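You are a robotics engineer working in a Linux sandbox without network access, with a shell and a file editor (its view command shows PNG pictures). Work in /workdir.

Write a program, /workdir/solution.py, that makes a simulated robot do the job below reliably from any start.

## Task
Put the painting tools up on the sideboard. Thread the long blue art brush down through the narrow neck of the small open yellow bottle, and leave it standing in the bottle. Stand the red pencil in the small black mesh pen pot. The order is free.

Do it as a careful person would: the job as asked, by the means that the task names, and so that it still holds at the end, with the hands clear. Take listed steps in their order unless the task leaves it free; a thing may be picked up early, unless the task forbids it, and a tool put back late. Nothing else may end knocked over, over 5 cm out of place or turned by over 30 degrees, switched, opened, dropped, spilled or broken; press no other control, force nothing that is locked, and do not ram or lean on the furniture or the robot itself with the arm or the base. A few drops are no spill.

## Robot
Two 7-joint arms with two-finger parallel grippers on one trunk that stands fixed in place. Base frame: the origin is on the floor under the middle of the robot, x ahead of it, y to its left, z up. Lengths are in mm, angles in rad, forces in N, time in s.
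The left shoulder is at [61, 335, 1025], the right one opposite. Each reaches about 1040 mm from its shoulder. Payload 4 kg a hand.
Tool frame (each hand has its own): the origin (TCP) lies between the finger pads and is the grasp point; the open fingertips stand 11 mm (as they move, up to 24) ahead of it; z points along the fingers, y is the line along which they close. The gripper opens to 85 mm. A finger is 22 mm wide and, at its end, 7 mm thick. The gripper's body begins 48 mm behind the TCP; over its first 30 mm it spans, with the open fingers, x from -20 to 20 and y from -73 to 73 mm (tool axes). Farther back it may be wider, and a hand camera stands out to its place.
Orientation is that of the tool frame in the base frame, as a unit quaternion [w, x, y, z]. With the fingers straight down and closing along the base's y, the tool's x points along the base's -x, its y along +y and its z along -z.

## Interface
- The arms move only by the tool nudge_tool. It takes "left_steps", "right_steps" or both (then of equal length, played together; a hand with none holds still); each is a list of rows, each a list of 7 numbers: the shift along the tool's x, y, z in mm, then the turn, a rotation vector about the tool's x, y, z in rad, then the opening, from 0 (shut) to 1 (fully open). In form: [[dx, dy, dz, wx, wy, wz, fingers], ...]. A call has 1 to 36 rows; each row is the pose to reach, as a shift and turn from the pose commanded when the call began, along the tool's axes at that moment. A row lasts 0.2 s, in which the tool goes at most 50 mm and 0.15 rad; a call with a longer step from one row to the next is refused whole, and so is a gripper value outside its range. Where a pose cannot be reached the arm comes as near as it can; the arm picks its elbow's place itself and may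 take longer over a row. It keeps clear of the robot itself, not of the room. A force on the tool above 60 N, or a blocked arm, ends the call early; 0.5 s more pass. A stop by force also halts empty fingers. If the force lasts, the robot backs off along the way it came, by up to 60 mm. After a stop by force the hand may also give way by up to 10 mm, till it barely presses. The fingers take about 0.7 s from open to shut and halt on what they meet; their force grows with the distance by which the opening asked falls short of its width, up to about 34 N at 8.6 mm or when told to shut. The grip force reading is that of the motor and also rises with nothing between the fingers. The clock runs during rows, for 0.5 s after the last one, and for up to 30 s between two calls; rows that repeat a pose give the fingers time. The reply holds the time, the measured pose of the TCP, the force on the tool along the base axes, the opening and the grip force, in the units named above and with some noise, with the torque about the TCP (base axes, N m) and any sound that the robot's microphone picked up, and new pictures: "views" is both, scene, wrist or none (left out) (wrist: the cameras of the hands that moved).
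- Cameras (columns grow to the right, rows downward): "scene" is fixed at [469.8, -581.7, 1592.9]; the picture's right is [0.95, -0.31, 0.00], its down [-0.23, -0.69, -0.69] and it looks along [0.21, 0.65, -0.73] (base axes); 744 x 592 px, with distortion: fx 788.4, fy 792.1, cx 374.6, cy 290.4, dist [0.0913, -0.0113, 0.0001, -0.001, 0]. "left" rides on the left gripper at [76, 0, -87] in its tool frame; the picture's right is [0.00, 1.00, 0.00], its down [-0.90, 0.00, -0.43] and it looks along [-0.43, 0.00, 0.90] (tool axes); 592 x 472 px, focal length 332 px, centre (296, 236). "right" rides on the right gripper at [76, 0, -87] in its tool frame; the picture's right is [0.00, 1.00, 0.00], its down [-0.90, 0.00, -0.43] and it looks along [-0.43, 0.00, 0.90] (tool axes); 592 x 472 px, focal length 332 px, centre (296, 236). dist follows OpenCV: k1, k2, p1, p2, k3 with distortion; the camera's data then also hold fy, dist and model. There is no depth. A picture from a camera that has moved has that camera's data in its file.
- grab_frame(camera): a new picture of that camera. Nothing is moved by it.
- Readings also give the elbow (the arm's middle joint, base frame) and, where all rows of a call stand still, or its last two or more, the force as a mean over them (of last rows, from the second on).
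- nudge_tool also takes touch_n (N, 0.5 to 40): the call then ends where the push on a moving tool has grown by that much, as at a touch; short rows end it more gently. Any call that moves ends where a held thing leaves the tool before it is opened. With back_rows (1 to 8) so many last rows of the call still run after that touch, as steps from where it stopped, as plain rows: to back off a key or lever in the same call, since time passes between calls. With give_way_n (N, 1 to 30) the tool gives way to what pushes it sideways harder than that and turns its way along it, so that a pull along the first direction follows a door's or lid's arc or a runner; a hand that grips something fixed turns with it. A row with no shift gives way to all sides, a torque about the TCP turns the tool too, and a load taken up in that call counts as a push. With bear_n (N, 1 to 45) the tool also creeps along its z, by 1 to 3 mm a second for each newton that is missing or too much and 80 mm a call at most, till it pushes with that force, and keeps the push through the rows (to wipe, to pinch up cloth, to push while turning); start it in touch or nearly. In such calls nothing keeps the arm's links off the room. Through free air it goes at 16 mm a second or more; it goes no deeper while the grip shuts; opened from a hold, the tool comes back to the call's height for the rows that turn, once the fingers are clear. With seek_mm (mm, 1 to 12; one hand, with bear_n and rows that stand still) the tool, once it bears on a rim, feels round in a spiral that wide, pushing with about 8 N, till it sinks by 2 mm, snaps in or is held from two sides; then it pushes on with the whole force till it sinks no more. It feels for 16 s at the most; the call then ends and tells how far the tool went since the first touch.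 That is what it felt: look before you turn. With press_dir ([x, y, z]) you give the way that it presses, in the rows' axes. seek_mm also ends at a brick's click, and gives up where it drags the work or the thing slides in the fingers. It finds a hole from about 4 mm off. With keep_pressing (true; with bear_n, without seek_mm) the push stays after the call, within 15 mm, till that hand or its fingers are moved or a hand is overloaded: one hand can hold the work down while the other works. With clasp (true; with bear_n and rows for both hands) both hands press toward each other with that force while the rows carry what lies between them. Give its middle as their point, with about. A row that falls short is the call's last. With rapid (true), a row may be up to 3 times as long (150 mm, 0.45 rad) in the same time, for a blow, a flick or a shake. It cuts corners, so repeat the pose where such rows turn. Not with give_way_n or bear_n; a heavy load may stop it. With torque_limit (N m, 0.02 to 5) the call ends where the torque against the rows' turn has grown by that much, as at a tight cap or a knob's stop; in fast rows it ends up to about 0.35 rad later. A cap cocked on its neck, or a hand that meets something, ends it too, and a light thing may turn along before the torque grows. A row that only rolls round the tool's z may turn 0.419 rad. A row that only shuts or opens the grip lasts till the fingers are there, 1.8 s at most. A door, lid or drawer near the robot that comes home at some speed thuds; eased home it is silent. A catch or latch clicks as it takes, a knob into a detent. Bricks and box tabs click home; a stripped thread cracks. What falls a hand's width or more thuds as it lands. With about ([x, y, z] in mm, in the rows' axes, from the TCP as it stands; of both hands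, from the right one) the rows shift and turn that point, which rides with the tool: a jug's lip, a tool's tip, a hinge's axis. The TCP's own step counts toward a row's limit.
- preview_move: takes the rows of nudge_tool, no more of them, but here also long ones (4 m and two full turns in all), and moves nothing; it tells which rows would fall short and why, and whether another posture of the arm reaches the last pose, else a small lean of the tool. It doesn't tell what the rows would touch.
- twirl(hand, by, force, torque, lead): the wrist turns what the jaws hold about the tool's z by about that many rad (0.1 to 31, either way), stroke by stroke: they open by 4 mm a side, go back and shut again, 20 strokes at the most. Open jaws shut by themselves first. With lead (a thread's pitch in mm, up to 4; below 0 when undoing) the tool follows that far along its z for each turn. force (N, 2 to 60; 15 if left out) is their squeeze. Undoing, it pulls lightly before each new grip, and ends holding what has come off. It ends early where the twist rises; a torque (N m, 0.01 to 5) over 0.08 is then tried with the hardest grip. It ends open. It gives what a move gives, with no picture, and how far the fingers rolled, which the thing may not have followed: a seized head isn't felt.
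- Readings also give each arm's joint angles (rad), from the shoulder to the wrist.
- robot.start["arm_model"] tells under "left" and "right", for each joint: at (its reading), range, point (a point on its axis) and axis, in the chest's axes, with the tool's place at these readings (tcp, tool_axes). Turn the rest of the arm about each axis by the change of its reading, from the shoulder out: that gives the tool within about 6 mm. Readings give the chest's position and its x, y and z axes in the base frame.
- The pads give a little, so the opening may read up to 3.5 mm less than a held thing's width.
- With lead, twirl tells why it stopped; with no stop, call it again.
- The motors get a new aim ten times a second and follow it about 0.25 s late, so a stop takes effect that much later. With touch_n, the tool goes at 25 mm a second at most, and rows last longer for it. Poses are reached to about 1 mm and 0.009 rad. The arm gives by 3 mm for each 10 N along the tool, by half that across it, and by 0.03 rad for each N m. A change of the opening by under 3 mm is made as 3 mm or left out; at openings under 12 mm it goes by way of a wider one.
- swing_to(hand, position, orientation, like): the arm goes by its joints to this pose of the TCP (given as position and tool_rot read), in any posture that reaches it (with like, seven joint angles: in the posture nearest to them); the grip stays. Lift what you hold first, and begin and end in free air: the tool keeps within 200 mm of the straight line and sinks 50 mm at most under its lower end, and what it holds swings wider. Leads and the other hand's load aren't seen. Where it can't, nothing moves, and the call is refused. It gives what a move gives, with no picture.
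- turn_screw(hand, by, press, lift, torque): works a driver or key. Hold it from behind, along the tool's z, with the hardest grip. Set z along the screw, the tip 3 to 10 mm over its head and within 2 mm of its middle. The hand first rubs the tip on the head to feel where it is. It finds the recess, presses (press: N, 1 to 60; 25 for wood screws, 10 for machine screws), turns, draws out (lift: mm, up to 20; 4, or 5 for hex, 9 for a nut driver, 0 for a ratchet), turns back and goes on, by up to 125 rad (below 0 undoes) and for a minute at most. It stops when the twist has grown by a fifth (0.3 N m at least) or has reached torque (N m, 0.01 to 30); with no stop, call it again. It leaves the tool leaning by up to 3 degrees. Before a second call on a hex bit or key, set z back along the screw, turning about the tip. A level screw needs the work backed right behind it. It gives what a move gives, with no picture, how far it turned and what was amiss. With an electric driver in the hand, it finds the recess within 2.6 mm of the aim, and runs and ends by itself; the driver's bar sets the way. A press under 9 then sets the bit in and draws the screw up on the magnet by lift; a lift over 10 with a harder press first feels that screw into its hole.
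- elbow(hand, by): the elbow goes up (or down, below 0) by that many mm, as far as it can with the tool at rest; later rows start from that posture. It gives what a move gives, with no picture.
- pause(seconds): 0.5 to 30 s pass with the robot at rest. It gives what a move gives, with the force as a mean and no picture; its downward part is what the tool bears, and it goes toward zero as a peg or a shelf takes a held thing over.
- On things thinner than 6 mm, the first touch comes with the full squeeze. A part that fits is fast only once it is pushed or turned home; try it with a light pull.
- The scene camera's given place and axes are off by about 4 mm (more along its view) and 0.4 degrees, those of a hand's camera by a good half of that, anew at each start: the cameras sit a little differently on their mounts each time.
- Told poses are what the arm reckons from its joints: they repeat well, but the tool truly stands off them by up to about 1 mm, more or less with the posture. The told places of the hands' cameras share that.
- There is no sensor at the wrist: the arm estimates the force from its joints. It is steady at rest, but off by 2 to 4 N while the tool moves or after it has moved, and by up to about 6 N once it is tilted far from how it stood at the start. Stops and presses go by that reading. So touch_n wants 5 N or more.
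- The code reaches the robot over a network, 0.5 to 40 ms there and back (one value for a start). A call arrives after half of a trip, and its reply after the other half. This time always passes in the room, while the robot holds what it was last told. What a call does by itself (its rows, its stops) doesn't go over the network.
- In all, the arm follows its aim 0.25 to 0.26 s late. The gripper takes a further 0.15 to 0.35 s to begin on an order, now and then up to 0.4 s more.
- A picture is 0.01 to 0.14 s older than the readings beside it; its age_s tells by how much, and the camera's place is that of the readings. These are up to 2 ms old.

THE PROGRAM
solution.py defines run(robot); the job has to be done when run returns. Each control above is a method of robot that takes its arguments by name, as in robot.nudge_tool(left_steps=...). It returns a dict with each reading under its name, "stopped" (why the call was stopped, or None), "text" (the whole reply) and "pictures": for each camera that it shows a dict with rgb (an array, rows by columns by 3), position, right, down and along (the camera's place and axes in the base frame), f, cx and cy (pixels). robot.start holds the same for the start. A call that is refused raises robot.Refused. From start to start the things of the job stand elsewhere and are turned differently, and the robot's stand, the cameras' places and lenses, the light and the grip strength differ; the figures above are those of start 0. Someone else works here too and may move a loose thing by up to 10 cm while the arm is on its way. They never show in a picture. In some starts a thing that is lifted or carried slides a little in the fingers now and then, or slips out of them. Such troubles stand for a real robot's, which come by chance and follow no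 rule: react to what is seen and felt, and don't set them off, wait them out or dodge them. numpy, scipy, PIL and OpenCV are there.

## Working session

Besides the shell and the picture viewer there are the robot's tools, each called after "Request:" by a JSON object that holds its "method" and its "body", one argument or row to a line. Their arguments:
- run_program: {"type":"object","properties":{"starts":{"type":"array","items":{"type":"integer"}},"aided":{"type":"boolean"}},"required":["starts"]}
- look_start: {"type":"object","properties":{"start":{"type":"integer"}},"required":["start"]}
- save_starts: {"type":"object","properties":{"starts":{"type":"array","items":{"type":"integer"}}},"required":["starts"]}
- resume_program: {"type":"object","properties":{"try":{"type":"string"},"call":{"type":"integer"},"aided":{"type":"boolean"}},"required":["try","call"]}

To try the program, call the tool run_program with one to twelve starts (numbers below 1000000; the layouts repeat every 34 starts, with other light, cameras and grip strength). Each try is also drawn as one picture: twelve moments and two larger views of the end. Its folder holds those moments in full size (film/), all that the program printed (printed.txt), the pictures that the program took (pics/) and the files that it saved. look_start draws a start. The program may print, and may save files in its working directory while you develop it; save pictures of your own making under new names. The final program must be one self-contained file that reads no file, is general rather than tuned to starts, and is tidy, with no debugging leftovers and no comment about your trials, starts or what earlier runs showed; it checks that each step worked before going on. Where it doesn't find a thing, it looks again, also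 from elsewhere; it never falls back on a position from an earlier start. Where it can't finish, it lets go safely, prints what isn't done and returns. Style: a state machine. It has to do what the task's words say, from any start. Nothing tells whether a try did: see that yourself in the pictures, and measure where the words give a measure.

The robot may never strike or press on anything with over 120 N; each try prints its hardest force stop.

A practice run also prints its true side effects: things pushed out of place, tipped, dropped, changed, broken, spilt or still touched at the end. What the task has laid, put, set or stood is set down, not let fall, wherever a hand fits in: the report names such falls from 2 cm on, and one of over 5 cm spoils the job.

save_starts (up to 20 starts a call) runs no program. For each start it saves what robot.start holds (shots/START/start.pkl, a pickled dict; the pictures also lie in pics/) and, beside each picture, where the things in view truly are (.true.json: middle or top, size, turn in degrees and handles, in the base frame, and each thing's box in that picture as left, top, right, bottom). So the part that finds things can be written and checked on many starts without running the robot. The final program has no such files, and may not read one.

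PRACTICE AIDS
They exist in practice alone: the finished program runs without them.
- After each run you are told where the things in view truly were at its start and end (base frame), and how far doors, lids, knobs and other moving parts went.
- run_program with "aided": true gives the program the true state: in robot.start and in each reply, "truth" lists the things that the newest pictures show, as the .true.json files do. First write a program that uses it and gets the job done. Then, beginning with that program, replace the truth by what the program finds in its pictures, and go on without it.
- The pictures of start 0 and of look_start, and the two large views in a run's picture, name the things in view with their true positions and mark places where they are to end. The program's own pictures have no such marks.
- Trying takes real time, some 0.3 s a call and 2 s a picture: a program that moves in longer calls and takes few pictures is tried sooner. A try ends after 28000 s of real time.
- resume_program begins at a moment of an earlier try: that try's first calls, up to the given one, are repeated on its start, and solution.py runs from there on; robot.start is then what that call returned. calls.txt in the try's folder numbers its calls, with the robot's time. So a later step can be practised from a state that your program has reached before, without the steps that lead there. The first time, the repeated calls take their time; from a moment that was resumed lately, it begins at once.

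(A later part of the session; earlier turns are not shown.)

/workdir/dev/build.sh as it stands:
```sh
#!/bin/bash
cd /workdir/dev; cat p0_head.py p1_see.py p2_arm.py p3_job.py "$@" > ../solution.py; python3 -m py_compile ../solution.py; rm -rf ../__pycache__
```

```bash
cd /workdir && sed -n 420,830p solution.py
```

```text
class Pose:
    """A tool pose. Its yaw counts whole turns, so that paths wind the wrist the right way."""

    def __init__(self, place, axes, yaw_near):
        self.place, self.axes = np.asarray(place, float), axes
        self.yaw = yaw_near + wrap(np.arctan2(axes[0, 1], -axes[1, 1]) - yaw_near)

    @classmethod
    def aimed(cls, yaw, pitch, local, point):
        """Fingers raised by pitch from straight down toward yaw, with the camera on their upper
        side and with the tool's point `local` at `point`."""
        axes = rotation(yaw * Z) @ rotation(-pitch * Y) @ np.diag([1.0, -1.0, -1.0])
        return cls(point - axes @ local, axes, yaw)

    def at(self, local):
        return self.place + local @ self.axes.T

    def local(self, point):
        return (point - self.place) @ self.axes

    def shifted(self, by):
        return Pose(self.place + by, self.axes, self.yaw)

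    def turned(self, by, about):
        axes = rotation(by) @ self.axes
        return Pose(self.at(about) - axes @ about, axes, self.yaw + by[2])

    def turn_to(self, other):
        return Rotation.from_matrix(self.axes.T @ other.axes).as_rotvec()

    def way_to(self, goal, about=PINCH, step=35.0, turn_step=0.12):
        """Even steps to the goal: the tool's point `about` goes straight, the fingers swing the
        shortest way and the hand rolls round them."""
        spin = goal.yaw - self.yaw
        swing = turn_between(self.axes[:, 2], goal.axes[:, 2])
        roll = wrap(self.turned(swing, about).turn_to(goal)[2] + spin) - spin
        shift = goal.at(about) - self.at(about)
        turn = np.hypot(roll, np.linalg.norm(swing))
        length = np.linalg.norm(shift) + turn * np.linalg.norm(about)
        count = int(np.ceil(max(length / step, turn / turn_step, 1)))
        way = []
        for part in np.arange(1, count + 1) / count:
            axes = rotation(part * swing) @ self.axes @ rotation(part * roll * Z)
            place = self.at(about) + part * shift - axes @ about
            way.append(Pose(place, axes, self.yaw + part * spin))
        return way

    def route(self, goals, about=PINCH, step=35.0, turn_step=0.2):
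        """The steps through several goals, for trying a way out beforehand."""
        legs = zip([self, *goals[:-1]], goals)
        return [pose for a, b in legs for pose in a.way_to(b, about, step, turn_step)]

    def hull(self, width):
        """Balls (x, y, z, radius) that cover hand and wrist at this opening."""
        balls = [(0, 0, -75, 40), (0, 0, -115, 44), (0, 0, -160, 48), (0, 0, -210, 48),
                 (0, 0, -260, 50), (0, 0, -310, 55), (-43, 0, -100, 31), (78, 0, -97, 32),
                 (55, 0, -155, 35)]
        for side in (-1, 1):
            balls += [(0, side * (width / 2), 10, 12), (0, side * (width / 2 + 18), -22, 17),
                      (0, side * (width / 4 + 36), -45, 18), (0, side * 53, -70, 19)]
        balls = np.array(balls, float)
        return np.column_stack([self.at(balls[:, :3]), balls[:, 3]])


def room(balls, posts):
    """The least gap between balls and upright cylinders (middle of the top, radius)."""
    least = np.inf
    for top, radius in posts:
        out = np.linalg.norm(balls[:, :2] - top[:2], axis=1) - radius
        over = balls[:, 2] - top[2]
        gaps = np.where((out > 0) & (over > 0), np.hypot(out, over), np.maximum(out, over))
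        least = min(least, float((gaps - balls[:, 3]).min()))
    return least


def gap(balls, others):
    apart = np.linalg.norm(balls[:, None, :3] - others[None, :, :3], axis=2)
    return float((apart - balls[:, None, 3] - others[None, :, 3]).min())


class Hand:
    """One arm with its gripper and camera."""

    def __init__(self, robot, name):
        self.robot, self.name = robot, name
        self.side = 1.0 if name == "left" else -1.0
        self.model = {key: np.array(value) for key, value in robot.start["arm_model"][name].items()}
        self.chest = np.array(robot.start["chest position"])
        shoulder, elbow, wrist = self.model["point"][1::2]
        self.shoulder = self.chest + shoulder
        self.reach = np.linalg.norm(elbow - shoulder) + np.linalg.norm(wrist - elbow) - 12.0
        self.wrist = -np.linalg.norm(self.model["tcp"] - wrist) * Z
        self.asked = OPEN
        self.read(robot.start, self.bearing(robot.start[name + "_position"])
                  + self.model["axis"][6, 2] * self.model["at"][6])

    def read(self, reply, yaw_near):
        w, x, y, z = reply[self.name + "_tool_rot"]
        axes = Rotation.from_quat([x, y, z, w]).as_matrix()
        self.pose = Pose(reply[self.name + "_position"], axes, yaw_near)
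        self.width = reply[self.name + "_opening"]
        self.joints = np.array(reply[self.name + "_joint angles"])

    @property
    def holding(self):
        return self.asked == SHUT and 3.0 < self.width < 14.0

    def bearing(self, point):
        return float(np.arctan2(point[1] - self.shoulder[1], point[0] - self.shoulder[0]))

    def reaches(self, pose):
        return np.linalg.norm(pose.at(self.wrist) - self.shoulder) <= self.reach

    def eased(self, pose):
        """The pose, leant about the pinch toward the shoulder as far as the arm's length needs."""
        if self.reaches(pose):
            return pose
        axis = pose.axes.T @ np.cross(heading(self.bearing(pose.place)), Z)
        turns = np.outer(np.arange(0.02, 0.8, 0.02), pose.axes @ unit(axis * (0.25, 1.0, 0.0)))
        wrists = pose.at(PINCH) + rotation(turns) @ pose.axes @ (self.wrist - PINCH)
        excess = np.maximum(np.linalg.norm(wrists - self.shoulder, axis=1) - self.reach, 0.0)
        return pose.turned(turns[excess.argmin()], PINCH)

    def pose_at(self, joints):
        model = self.model
        place, axes = model["tcp"], model["tool_axes"].T
        for joint in reversed(range(7)):
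            turn = rotation((joints[joint] - model["at"][joint]) * model["axis"][joint])
            pivot = model["point"][joint]
            place, axes = pivot + turn @ (place - pivot), turn @ axes
        return Pose(self.chest + place, axes, 0.0)

    def posture(self, pose):
        """Joint angles for the pose with the elbow up and the wrist unwound, or None."""
        def misfit(joints):
            reached = self.pose_at(joints)
            return [*(reached.place - pose.place) / 200.0, *reached.turn_to(pose), 0.2 * joints[2]]

        guess = [self.model["axis"][0, 2] * self.bearing(pose.at(self.wrist)), 0.5, 0.0, 1.9, 0.0,
                 1.0 if pose.axes[2, 2] < -0.75 else -1.0, 0.0]
        low, high = self.model["range"].T
        result = least_squares(misfit, np.clip(guess, low + 0.25, high - 0.25),
                               bounds=(low + 0.2, high - 0.2))
        return result.x if result.cost < 3e-4 else None

    def rows(self, poses):
        """The poses as rows for this hand; their turns run on past half a turn."""
        rows, last = [], np.zeros(3)
        for pose in poses:
            turn = self.pose.turn_to(pose)
            if np.linalg.norm(turn - last) > np.pi:
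                turn -= 2 * np.pi * unit(turn)
            rows.append([*self.pose.local(pose.place).tolist(), *turn.tolist(), self.asked / OPEN])
            last = turn
        return {self.name + "_steps": rows}

    def can_follow(self, goals):
        try:
            route = self.pose.route(goals, step=90.0, turn_step=0.5)
            reply = self.robot.preview_move(**self.rows(route))
        except self.robot.Refused:
            return False
        return "would fall short" not in reply["text"]

    def call(self, control, **arguments):
        """Runs one control; tells whether something stopped it."""
        held = self.holding
        try:
            reply = control(**arguments)
        except self.robot.Refused as refusal:
            raise Setback(f"the {self.name} arm refused a move: {refusal}") from refusal
        self.read(reply, self.pose.yaw)
        if held and not self.holding:
            raise Setback("it left the fingers")
        return bool(reply["stopped"])

    def play(self, poses, **options):
        return self.call(self.robot.nudge_tool, **self.rows(poses), **options)

    def raise_elbow(self):
        self.call(self.robot.elbow, hand=self.name, by=200.0)

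    def swing(self, goal):
        """A move of the empty hand by its joints, high above the things."""
        posture = self.posture(goal)
        if posture is None:
            raise Setback(f"the {self.name} arm does not reach there")
        x, y, z, w = Rotation.from_matrix(goal.axes).as_quat().tolist()
        for _ in range(3):
            try:
                stopped = self.call(self.robot.swing_to, hand=self.name, like=posture.tolist(),
                                    position=goal.place.tolist(), orientation=[w, x, y, z])
            except Setback:
                continue        # the robot's own search for a way may succeed the next time
            if stopped or np.linalg.norm(self.pose.place - goal.place) > 10.0:
                raise Setback(f"the {self.name} arm was stopped on its way")
            self.pose = Pose(self.pose.place, self.pose.axes, goal.yaw)
            return
        raise Setback(f"the {self.name} arm found no way")

    def move(self, goal, about=PINCH, step=35.0):
        """A move through free air."""
        while True:
            way = self.pose.way_to(goal, about, step)
            part = way[:22]
            if self.play(part + part[-1:]):
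                raise Setback(f"the {self.name} arm was stopped on its way")
            if (np.linalg.norm(self.pose.place - part[-1].place) > 10.0
                    or np.linalg.norm(self.pose.turn_to(part[-1])) > 0.08):
                raise Setback(f"the {self.name} arm fell short")
            if len(part) == len(way):
                return

    def travel(self, goal, posts, about=PINCH, load=()):
        """A move that goes over any posts in the way of hand or load (points in tool axes)."""
        def free(pose):
            carried = [(*point, 5.0) for point in pose.at(np.reshape(load, (-1, 3)))]
            return room(np.vstack([pose.hull(self.asked), *carried]), [*posts, (TOP * Z, np.inf)])

        ways = [[goal]] + [[self.eased(end.shifted(max(height - end.at(about)[2], 0.0) * Z))
                            for end in (self.pose, goal)] + [goal]
                           for height in TOP + np.arange(150.0, 350.0, 45.0)]
        enough = min(free(self.pose), max(free(goal), 3.0), 18.0) - 3.0
        for way in ways:
            if all(free(pose) >= enough for pose in self.pose.route(way, about)):
                for pose in way:
                    self.move(pose, about)
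                return
        raise Setback(f"the {self.name} arm has no free way")

    def feel(self, goal, step):
        """A slow move that ends at a touch; tells whether it did."""
        way = self.pose.way_to(goal, step=step)
        return any(self.play(way[i:i + 36], touch_n=6.0) for i in range(0, len(way), 36))

    def grip(self, width):
        self.asked = width
        self.play([self.pose] * 2)

    def rest(self):
        """Draws the empty hand back from the sideboard, to where its camera looks over it."""
        rest = Pose.aimed(-0.25 * self.side, 0.9, np.zeros(3),
                          np.array([510.0, 275.0 * self.side, TOP + 360.0]))
        if np.linalg.norm(self.pose.place - rest.place) < 10.0 and self.asked == OPEN:
            return
        if self.pose.place[2] < TOP + 280.0:
            self.move(self.eased(self.pose.shifted((TOP + 300.0 - self.pose.place[2]) * Z)))
        if self.asked != OPEN:
            self.grip(OPEN)
        self.swing(rest)


# ---------------------------------------------------------------- the job

HOLD = 135.0            # from the foot to the pinch: the fingers then stay well above the rim
CLEAR = 35.0            # how high above the rims a rod is carried
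SAG = 0.4               # by how much it may turn in the fingers unseen
SURE = 0.9              # the fit of a lying rod that shows whole


class Room:
    """The robot, and what its pictures have shown of the vessels."""

    def __init__(self, robot):
        self.robot = robot
        self.hands = [Hand(robot, "left"), Hand(robot, "right")]
        self.rims = {}          # vessel: middle of its rim
        self.filled = {}        # vessel: the rod that has been let go in it

    def other(self, hand):
        return self.hands[hand is self.hands[0]]

    def rest(self):
        for hand in sorted(self.hands, key=lambda hand: -hand.pose.place[2]):
            hand.rest()

    def view(self, camera):
        return View(self.robot.grab_frame(camera=camera)["pictures"][camera])

    def look(self, *cameras):
        """Takes pictures and notes where they show the vessels; the nearest camera counts."""
        views = [self.view(camera) for camera in cameras]
        for vessel in (BOTTLE, POT):
            for view in views:
                found = find_vessel(view, vessel)
                if found and found[1] > 0.7:
                    view.rims[vessel] = found[0]
            seen = [view for view in views if vessel in view.rims]
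            if seen:
                nearest = min(seen, key=lambda view: np.linalg.norm(view.rims[vessel] - view.place))
                self.rims[vessel] = nearest.rims[vessel]
        return views

    def walls(self):
        """The vessels as upright cylinders."""
        return [(rim, vessel.radius) for vessel, rim in self.rims.items()]

    def posts(self):
        """The vessels, and upright cylinders round the rods that stand in them."""
        rods = [(self.rims[vessel] + (rod.length - vessel.depth) * Z, 1.7 * vessel.bore)
                for vessel, rod in self.filled.items()]
        return self.walls() + rods

    def carry_height(self):
        return TOP + max(BOTTLE.height, POT.height) + CLEAR


@dataclass
class Grasp:
    """A way to take a lying rod from above."""
    hand: Hand
    foot: int               # the end that will go down
    hold: float             # from that end to the pinch
    yaw: float              # about the hand's yaw, whole turns counted
    twist: float            # by how much the shutting fingers turn the rod
    pitch: float            # how the hand leans along the rod

    def line(self, lying):
        """The point that is pinched and the rod's direction from its foot."""
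        up = unit(lying.ends[1 - self.foot] - lying.ends[self.foot])
        return lying.ends[self.foot] + self.hold * up, up

    def pose(self, lying):
        point, up = self.line(lying)
        yaw = self.yaw + wrap(np.arctan2(up[1], up[0]) + self.twist - self.yaw)
        return self.hand.eased(Pose.aimed(yaw, self.pitch, PINCH, point))

    def above(self, lying, height):
        return self.hand.eased(self.pose(lying).shifted(height * Z))

    def turned(self, lying, part=1.0):
        """The rod as it lies when the fingers have turned it."""
        point, _ = self.line(lying)
        return Lying(point + (lying.ends - point) @ rotation(part * self.twist * Z).T, lying.fit)

    def room(self, lying, posts):
        return min(room(self.above(lying, height).hull(AJAR), posts) for height in (0, 40, 90))


class Job:
    """Puts one rod into one vessel. Each state is a method that returns the next, or None."""

    MAX_SETBACKS = 8
    MAX_STEPS = 100

    def __init__(self, world, rod, vessel):
        self.world, self.rod, self.vessel = world, rod, vessel
        self.lying = None       # the rod on the sideboard
        self.doubted = None     # where it lay when a close look last failed to confirm that
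        self.grasp = None
        self.failed = []        # the grasps that came to nothing since the rod was last lifted
        self.foot = None        # the held rod's foot, in tool axes
        self.up = None          # its direction from the foot, in tool axes
        self.yaw = None         # the way the hand points at the vessel
        self.eyes = None        # the two poses from which the other hand watches
        self.retries = 0        # setbacks since the rod was taken up
        self.done = False

    def run(self):
        state, setbacks = self.recheck if self.done else self.locate, 0
        for _ in range(self.MAX_STEPS):
            try:
                state = state()
            except Setback as setback:
                print(f"The {self.rod.name}: {setback}.")
                state, setbacks = self.recover, setbacks + 1
            if state is None or setbacks > self.MAX_SETBACKS:
                break
        if state is not None:
            self.give_up()

    @property
    def hand(self):
        return self.grasp.hand

    @property
    def watcher(self):
        return self.world.other(self.hand)

    @property
    def holding(self):
        return self.grasp is not None and self.hand.holding

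    @property
    def rim(self):
        return self.world.rims[self.vessel]

    # ---- finding

    def stands(self, views, needed=2):
        """Notes and tells whether the views show the rod standing in the vessel."""
        self.done = standing_fit(views, self.rod, self.vessel, needed) > 0.7
        if self.done:
            self.world.filled[self.vessel] = self.rod
        return self.done

    def lies(self, views, fit):
        """Notes where the views best show the rod lying; tells whether that will do."""
        walls = self.world.walls()
        sights = [(view, lying) for view in views if (lying := find_lying(view, self.rod))]
        self.lying = find_propped(sights, self.rod)
        if self.lying is None or abs(room(self.lying.balls(), walls)) > 16.0:
            self.lying = best_of([flat for _, flat in sights if room(flat.balls(), walls) > -16.0])
        return self.lying is not None and self.lying.fit >= fit and self.vessel in self.world.rims

    def locate(self):
        self.grasp = self.foot = self.up = None
        self.world.rest()
        views = self.world.look("scene", "left", "right")
```

```bash
cd /workdir && sed -n 830,1270p solution.py
```

```text
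        views = self.world.look("scene", "left", "right")
        if self.stands(views):
            return None
        return self.approach if self.lies(views, SURE) else self.search

    def search(self):
        """Looks along the sideboard with each hand in turn."""
        views = self.world.look("scene")
        for hand in self.world.hands:
            for y, yaw in ((450.0, 0.0), (120.0, 0.0), (-50.0, -0.6)):
                hand.move(Pose.aimed(hand.side * yaw, 0.8, PINCH,
                                     np.array([610.0, hand.side * y, TOP + 300.0])))
                views += self.world.look(hand.name)
                if self.lies(views[-1:], SURE):
                    return self.approach
            hand.rest()
            if self.stands(views):
                return None
        if self.lies(views, 0.7):
            return self.approach
        raise Setback("cannot see " + (f"the {self.vessel.name}" if self.lying else "it"))

    # ---- picking up

    def cost(self, grasp, lying):
        """How awkward a grasp is; infinite where the arm is too short or the hand has no room."""
        hand, foot, hold = grasp.hand, grasp.foot, grasp.hold
        pose = grasp.pose(lying)
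        tilt, roll = np.abs(pose.axes[2, :2])
        up = unit((grasp.line(lying)[1] @ pose.axes) * (1, 0, 1))
        if max(tilt, abs(up[2])) > 0.62 or roll > 0.15 or not hand.reaches(pose):
            return np.inf
        if grasp.twist and any(room(grasp.turned(lying, part).balls(), self.world.walls()) < 3.0
                               for part in (0.5, 1.0)):
            return np.inf
        if (free := grasp.room(lying, self.world.posts())) <= 4.0:
            return np.inf
        return (8 * tilt + 16 * roll + 4 * abs(grasp.twist) + max(22 - free, 0) / 6
                + abs(hold - HOLD) / 30 + abs(hand.bearing(self.rim))
                + (1.8 * self.rod.feet.index(foot) if self.usable(foot, hold, up) else 6.0)
                + 2.0 * self.failed.count((hand, foot, hold)))

    def grasps(self, lying, holds, twists=(0.0,), pitches=(0.0,)):
        """The possible grasps, each as (cost, grasp), the best first."""
        rod, hands, ranked = self.rod, self.world.hands, []
        for hand, foot, hold, twist, pitch in product(hands, (0, 1), holds, twists, pitches):
            if not rod.firm[0] <= (rod.length - hold if foot else hold) <= rod.firm[1]:
                continue
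            grasp = Grasp(hand, foot, hold, 0.0, twist, pitch)
            point, up = grasp.line(lying)
            winding = wrap(np.arctan2(up[1], up[0]) + twist - hand.bearing(point))
            grasp.yaw = hand.bearing(point) + winding
            if (cost := self.cost(grasp, lying) + 0.1 * abs(winding)) < np.inf:
                ranked.append((cost, grasp))
                if abs(winding) > 2.8:
                    other_way = grasp.yaw - 2 * np.pi * np.sign(winding)
                    ranked.append((cost + 0.1, replace(grasp, yaw=other_way)))
        return sorted(ranked, key=lambda item: item[0])

    def choose_grasp(self):
        """A plain grasp if there is a good one, else the best of all that the arm can follow."""
        lying = self.lying
        ranked = [item for item in self.grasps(lying, (HOLD, HOLD - 12.0)) if item[0] < 4.0]
        for _ in range(2):
            for _, grasp in ranked[:12]:
                if grasp.hand.can_follow([grasp.above(lying, 130.0), grasp.pose(lying)]):
                    return grasp
            ranked = self.grasps(lying, np.arange(HOLD - 120.0, 220.0, 15.0),
                                 (0.0, -0.25, 0.25, -0.5, 0.5), (0.0, -0.3, 0.3, -0.55, 0.55))
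        raise Setback("there is no way to take hold of it")

    def approach(self):
        """Hovers over the rod till two looks agree on where it lies."""
        for _ in range(4):
            self.grasp, before = self.choose_grasp(), self.lying
            self.watcher.rest()
            self.hand.asked = OPEN
            outlook = replace(self.grasp, hold=max(self.grasp.hold, self.rod.length - 100.0))
            self.hand.travel(outlook.above(before, 130.0), self.world.posts())
            views = self.world.look(self.hand.name, self.watcher.name, "scene")
            if self.lies(views if before.propped else views[:1], 0.8):
                if self.lying.moved_from(before) < 20.0:
                    return self.descend
            elif not self.lies(views, 0.7):
                raise Setback("it is not where it was")
        raise Setback("it does not show clearly")

    def has_room(self):
        return self.grasp.room(self.lying, self.world.posts()) > 0.0

    def has_moved(self):
        """Takes a close look at the rod. A doubt that a look from above has settled is dropped."""
        before = self.lying
        view = self.world.look(self.hand.name, "scene")[0]
        seen = find_lying(view, self.rod)
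        if seen and seen.fit >= SURE and seen.moved_from(before) < 12.0:
            self.lying = seen
            return False
        if lying_fit(view, self.rod, before) > 0.85:
            return False
        doubted, self.doubted = self.doubted, before
        return doubted is None or doubted.moved_from(before) > 10.0

    def descend(self):
        """Comes down round the rod, with a look at it on the way."""
        if not self.has_room():
            return self.approach
        self.hand.asked = AJAR
        self.hand.travel(self.grasp.above(self.lying, 45.0), self.world.posts())
        if self.has_moved() or not self.has_room():
            self.back_off()
            return self.approach
        return self.pinch

    def pinch(self):
        """Feels for the top with the fingertips and shuts them just above it."""
        hand, pose = self.hand, self.grasp.pose(self.lying)
        hand.move(pose.shifted(12.0 * Z), step=15.0)
        corners = np.array([(x, y, 23.0) for x in (-10, 10) for y in (-AJAR / 2 - 5, AJAR / 2 + 5)])
        for _ in range(2):
            if not hand.feel(pose.shifted(-12.0 * Z), 1.2):
                if self.lying.propped:
                    break
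                raise Setback("the fingers felt no top")
            if hand.pose.at(corners)[:, 2].min() < TOP + 2.5:
                break
        else:
            raise Setback("the fingers came down on something")
        rise = 1.5 - abs(pose.axes[2, 1]) * (AJAR - 8.0) / 2
        hand.move(hand.pose.shifted(max(rise, 0.5) * Z))
        if self.has_moved():
            self.back_off(130.0)
            return self.approach
        hand.grip(SHUT)
        if not hand.holding:
            raise Setback("the fingers shut on nothing that fits")
        return self.lift

    def lift(self):
        """Notes how the rod lies in the fingers and raises it above the rims."""
        hand, foot = self.hand, self.grasp.foot
        ends = hand.pose.local(self.grasp.turned(self.lying).ends) * (1, 0, 1)
        self.foot, self.up = ends[foot], unit(ends[1 - foot] - ends[foot])
        self.doubted, self.retries = None, 0
        self.failed.clear()
        self.world.filled.pop(self.vessel, None)
        hand.move(hand.eased(hand.pose.shifted(25.0 * Z)), step=10.0)
        self.rise()
        return self.carry if self.well_held() else self.lay_down

    # ---- the held rod

    def usable(self, foot, hold, up):
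        """Whether a rod held so can reach the vessel's floor with the hand clear above the rim."""
        return foot in self.rod.feet and hold > self.vessel.depth + 16.0 and -0.55 < up[2] < 0.22

    def well_held(self):
        return self.usable(self.grasp.foot, (PINCH - self.foot) @ self.up, self.up)

    def load(self):
        """Points of the held rod in tool axes, also where they get if it sags in the fingers."""
        points = self.foot + np.linspace(0.0, self.rod.length, 16)[:, None] * self.up
        return PINCH + np.vstack([(points - PINCH) @ rotation(sag * Y) for sag in (-SAG, 0.0, SAG)])

    def convey(self, goal, about):
        """Moves the held rod past or over what stands on the sideboard."""
        self.hand.travel(goal, self.world.posts(), about, self.load())

    def aloft(self, pose):
        """The pose, raised till the rod is above the rims."""
        for _ in range(3):
            lack = self.world.carry_height() - pose.at(self.load())[:, 2].min()
            pose = self.hand.eased(pose.shifted(max(lack, 0.0) * Z))
        return pose

    def rise(self):
        goal = self.aloft(self.hand.pose)
        if np.linalg.norm(goal.place - self.hand.pose.place) > 3.0:
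            self.hand.move(goal, step=20.0)

    def upright(self, foot_at, yaw, lean=0.0):
        """The pose in which the held rod stands on that point, leaning away from the hand."""
        pose = Pose.aimed(yaw, np.pi / 2, self.foot, foot_at)
        wanted = np.cos(lean) * Z + np.sin(lean) * heading(yaw)
        return pose.turned(turn_between(pose.axes @ self.up, wanted), self.foot)

    def perch(self, yaw):
        """The point of the vessel's floor on which the foot is to stand."""
        return self.rim - self.vessel.depth * Z + self.vessel.perch * heading(yaw)

    def standing_poses(self, yaw):
        """The hand's poses with the rod over the vessel, on its floor, and leant to its rim."""
        return [self.upright(np.append(self.rim[:2], self.world.carry_height()), yaw),
                self.upright(self.perch(yaw), yaw),
                self.upright(self.perch(yaw), yaw, self.vessel.lean)]

    # ---- putting in

    def turn_upright(self):
        """Turns the rod into the arm's own plane, well over the sideboard, and stands it up."""
        hand = self.hand
        ahead = hand.bearing(hand.pose.place)
        if abs(ahead - hand.pose.yaw) > 0.7:
            middle = self.foot + self.up * self.rod.length / 2
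            place = hand.pose.at(middle)
            place[0] = np.mean([rim[0] for rim in self.world.rims.values()]) - 50.0
            self.convey(self.aloft(Pose.aimed(ahead, 0.0, middle, place)), middle)
        hand.raise_elbow()
        self.convey(self.standing_poses(hand.bearing(self.rim))[0], self.foot)

    def carry(self):
        """Brings the upright rod's foot over the vessel, and the other hand to watch it."""
        hand = self.hand
        self.watcher.rest()
        if hand.pose.axes[2, 2] < -0.7:
            self.turn_upright()
        posts = [post for post in self.world.posts() if np.any(post[0][:2] != self.rim[:2])]
        for inward in (0.3, 0.05, 0.55, -0.2, 0.8):
            self.yaw = hand.bearing(self.rim) - hand.side * inward
            poses = self.standing_poses(self.yaw)
            free = min(room(pose.hull(AJAR), posts) for pose in poses)
            if free > 10.0 and hand.can_follow(poses):
                self.convey(poses[0], self.foot)
                self.post_watcher()
                return self.align
        raise Setback(f"there is no way to bring it to the {self.vessel.name}")

    def eye_pairs(self):
        """Pairs of poses from which the other hand sees the rim, clear of hand and vessels."""
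        posts = self.world.posts()
        avoid = np.vstack([pose.hull(AJAR) for pose in self.standing_poses(self.yaw)])
        sights = ((310.0, 0.58), (300.0, 0.8), (380.0, 0.8))                # distance and dip
        sides = ((1.65, 0.95), (1.45, 0.85), (1.9, 1.25), (2.2, 1.55))      # turns from the hand
        for (distance, dip), turns in product(sights, sides):
            aim = CAMERA + distance * np.array([-np.sin(0.27), 0.0, np.cos(0.27)])
            eyes = [Pose.aimed(self.yaw + self.hand.side * turn, np.pi / 2 - dip + 0.27, aim,
                               self.rim + 35.0 * Z) for turn in turns]
            high = eyes[0].shifted(max(TOP + 290.0 - eyes[0].place[2], 0.0) * Z)
            balls = np.vstack([pose.hull(OPEN) for pose in high.route(eyes)])
            if (room(balls, posts) > 25.0 and gap(balls, avoid) > 25.0
                    and all(self.watcher.posture(pose) is not None for pose in (high, *eyes))):
                yield high, eyes

    def post_watcher(self):
        watcher = self.watcher
        for high, self.eyes in self.eye_pairs():
            watcher.swing(high)
            if watcher.can_follow(self.eyes):
                return
        raise Setback(f"there is no place from which to watch the {self.vessel.name}")

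    def watch(self):
        """Pictures from both eye poses, the newest last, and the rim that they agree on."""
        watcher, vessel = self.watcher, self.vessel
        self.eyes.sort(key=lambda eye: np.linalg.norm(eye.place - watcher.pose.place))
        watcher.raise_elbow()
        views = []
        for eye in self.eyes:
            if np.linalg.norm(eye.place - watcher.pose.place) > 5.0:
                watcher.move(eye, about=eye.local(self.rim) if views else PINCH)
            views.append(self.world.view(watcher.name))
            if found := find_vessel(views[-1], vessel, near=self.rim):
                views[-1].rims[vessel] = found[0]
        if all(view.rims for view in views):
            rim, miss = nearest_point([(view.place, unit(view.rims[vessel] - view.place))
                                       for view in views])
            if miss < 0.2 * vessel.bore and abs(rim[2] - TOP - vessel.height) < 12.0:
                return views, rim
        return views, None

    def sight_held(self, views):
        """Where the held rod's paint ends below the fingers and the way down the rod, or None."""
        pose = self.hand.pose
        return find_raised(views, self.rod, pose.at(PINCH), -pose.axes @ self.up, 30.0)

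    def align(self):
        """Measures rod and rim in the same pictures and sets the foot just over the opening."""
        hand = self.hand
        for _ in range(6):
            views, rim = self.watch()
            if rim is None:
                self.world.look("scene", self.watcher.name)
                rim, seen = self.rim, None
            else:
                self.world.rims[self.vessel], seen = rim, self.sight_held(views)
            if seen is not None:
                end, down = seen
                foot = end + self.rod.bare[self.grasp.foot] * down
                self.foot, self.up = hand.pose.local(foot), -down @ hand.pose.axes
                if not self.well_held():
                    return self.lay_down
            if np.linalg.norm((rim - hand.pose.at(PINCH))[:2]) > 45.0:
                self.rise()
                return self.carry
            if seen is None:
                continue
            error = foot - rim
            if (np.linalg.norm(error[:2]) < 0.13 * self.vessel.bore and error[2] < 25.0
                    and angle_between(down, -Z) < 0.03):
                return self.enter
            hand.move(self.upright(rim + 18.0 * Z, self.yaw), about=self.foot, step=12.0)
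        raise Setback(f"cannot line it up with the {self.vessel.name}")

    def enter(self):
        """Lowers the foot through the opening and checks that the rod runs through it."""
        if not self.hand.feel(self.upright(self.rim - 25.0 * Z, self.yaw), 3.0):
            views, rim = self.watch()
            seen = self.sight_held(views)
            if rim is not None and seen is not None:
                end, down = seen
                miss = end + down * (rim[2] - end[2]) / down[2] - rim
                if np.linalg.norm(miss) < 0.5 * self.vessel.bore and angle_between(down, -Z) < 0.08:
                    return self.lower
        self.rise()
        return self.align

    def lower(self):
        """Goes down till the foot is felt on the floor, with the vessel still round it."""
        hand, floor = self.hand, self.perch(self.yaw)
        touched = (hand.feel(self.upright(floor + 12.0 * Z, self.yaw), 4.0)
                   or hand.feel(self.upright(floor - 12.0 * Z, self.yaw), 1.0))
        if touched and hand.pose.at(self.foot)[2] < floor[2] + 30.0:
            rim = self.watch()[1]
            if rim is None or np.linalg.norm((rim - self.rim)[:2]) < self.vessel.bore:
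                return self.release
        self.rise()
        return self.align

    def release(self):
        """Leans the rod to the rim, lets go and draws back."""
        hand = self.hand
        leant = self.upright(hand.pose.at(self.foot) + Z, self.yaw, self.vessel.lean)
        hand.move(leant, about=self.foot, step=8.0)
        self.world.filled[self.vessel] = self.rod
        hand.grip(16.0)
        hand.grip(AJAR)
        self.back_off()
        return self.verify

    def verify(self):
        """Checks that the rod stands by itself, and draws both hands back."""
        if not self.stands(self.watch()[0]):
            raise Setback(f"it is not seen standing in the {self.vessel.name}")
        self.world.rest()
        return None

    def recheck(self):
        """Checks that the rod still stands, now that the hands are clear."""
        self.world.rest()
        return None if self.stands(self.world.look("scene", "left", "right"), 1) else self.search

    # ---- setbacks

    def beds(self, clearance):
        """Poses that lay the held rod on bare top, where it can be taken well; nearest first."""
        hand, beds = self.hand, []
        pitch = np.clip(np.arctan2(self.up[2], self.up[0]), -0.4, 0.4)
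        places = lattice((TOP + 4.0) * Z, X, (600, 760), Y, (-400, 400), 20.0).reshape(-1, 3)
        for place, yaw in product(places, np.arange(-4, 5) * np.pi / 4):
            if clearance(place[None]) < 45.0 or abs(yaw - hand.bearing(place)) > 3.3:
                continue
            offsets = (self.foot - PINCH) @ self.up + np.array([0.0, self.rod.length])
            ends = place + np.outer(offsets, heading(yaw))
            lying = Lying(ends[::-1] if self.grasp.foot else ends, 1.0)
            if clearance(lying.balls()[:, :3]) > 30.0:
                cost = np.linalg.norm(place - hand.pose.place) + 80.0 * abs(yaw - hand.pose.yaw)
                beds.append((cost, lying, Pose.aimed(yaw, pitch, PINCH, place)))
        for _, lying, pose in sorted(beds, key=lambda bed: bed[0]):
            if (angle_between(hand.eased(pose).axes[:, 2], pose.axes[:, 2]) < 0.05
                    and room(pose.hull(AJAR), self.world.posts()) > 25.0
                    and any(cost < 4.0 for cost, _ in self.grasps(lying, (HOLD,)))):
                yield pose

    def lay_down(self):
        """Puts the held rod back on the sideboard, to take it afresh."""
        hand = self.hand
        self.rise()
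        self.watcher.rest()
        for pose in islice(self.beds(bare_top(self.world.look("scene", self.watcher.name))), 8):
            above = self.aloft(pose)
            if hand.can_follow([above, pose]):
                self.convey(above, self.foot)
                self.set_down(pose.shifted(-12.0 * Z))
                return self.locate
        raise Setback("there is no place to lay it down")

    def set_down(self, goal):
        """Goes toward the goal till something bears the rod, lets go and comes up again."""
        hand = self.hand
        if hand.feel(goal, 2.5):
            hand.move(hand.pose.shifted(1.5 * Z))
        hand.grip(AJAR)
        self.back_off()

    def back_off(self, by=85.0):
        hand = self.hand
        hand.move(hand.eased(hand.pose.shifted(-by * hand.pose.axes[:, 2])), step=18.0)

    def recover(self):
        """Gets the hands clear and starts over from what they hold."""
        if self.holding:
            self.retries += 1
            self.rise()
            self.watcher.rest()
            self.world.look("scene", self.watcher.name)
            return self.carry if self.retries < 2 and self.well_held() else self.lay_down
        if self.grasp and self.foot is None:
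            self.failed.append((self.hand, self.grasp.foot, self.grasp.hold))
        if self.grasp and self.hand.asked != OPEN:
            self.hand.grip(AJAR)
            self.back_off()
        return self.locate

    def give_up(self):
        """Sets down what is held and draws the hands back."""
        with suppress(Setback):
            if self.holding:
                self.lay_down()
        with suppress(Setback):
            if self.holding:
                self.set_down(self.hand.pose.shifted((TOP + 15.0 - self.hand.pose.place[2]) * Z))
        for hand in self.world.hands:
            with suppress(Setback):
                if not hand.holding:
                    hand.rest()


def run(robot):
    world = Room(robot)
    jobs = [Job(world, PENCIL, POT), Job(world, BRUSH, BOTTLE)]
    for job in jobs + jobs:         # the second round checks each job, or takes it up again
        job.run()
    for job in jobs:
        if job.done:
            print(f"Done: the {job.rod.name} stands in the {job.vessel.name}.")
        else:
            print(f"Not done: the {job.rod.name} does not stand in the {job.vessel.name}.")
```

```bash
cd /workdir && printf '\n\n' >> dev/p1_see.py && dev/build.sh && sed -n 392,402p solution.py && (python3 -m pyflakes solution.py 2>/dev/null || echo "no pyflakes") && grep -n "truth\|open(\|trace\|pickle" solution.py; awk 'length>100' solution.py | wc -l; cp solution.py dev/old/solution_final_v1.py
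```

```text
        painted = rod.painted(from_butt) > 0.2
        beyond = np.abs(along - along[painted][-1] - 22.0) < 12.0
        fits = shown[..., painted].mean(axis=2) - shown[..., beyond].mean(axis=2)
        best = max(best, np.sort(fits, axis=0)[-needed].max())
    return float(best)


# ---------------------------------------------------------------- hands

PINCH = np.array([0.0, 0.0, 20.0])      # where a rod taken off a flat top sits, in tool axes
CAMERA = np.array([76.0, 0.0, -87.0])   # the hand's camera, in tool axes
no pyflakes
0
```

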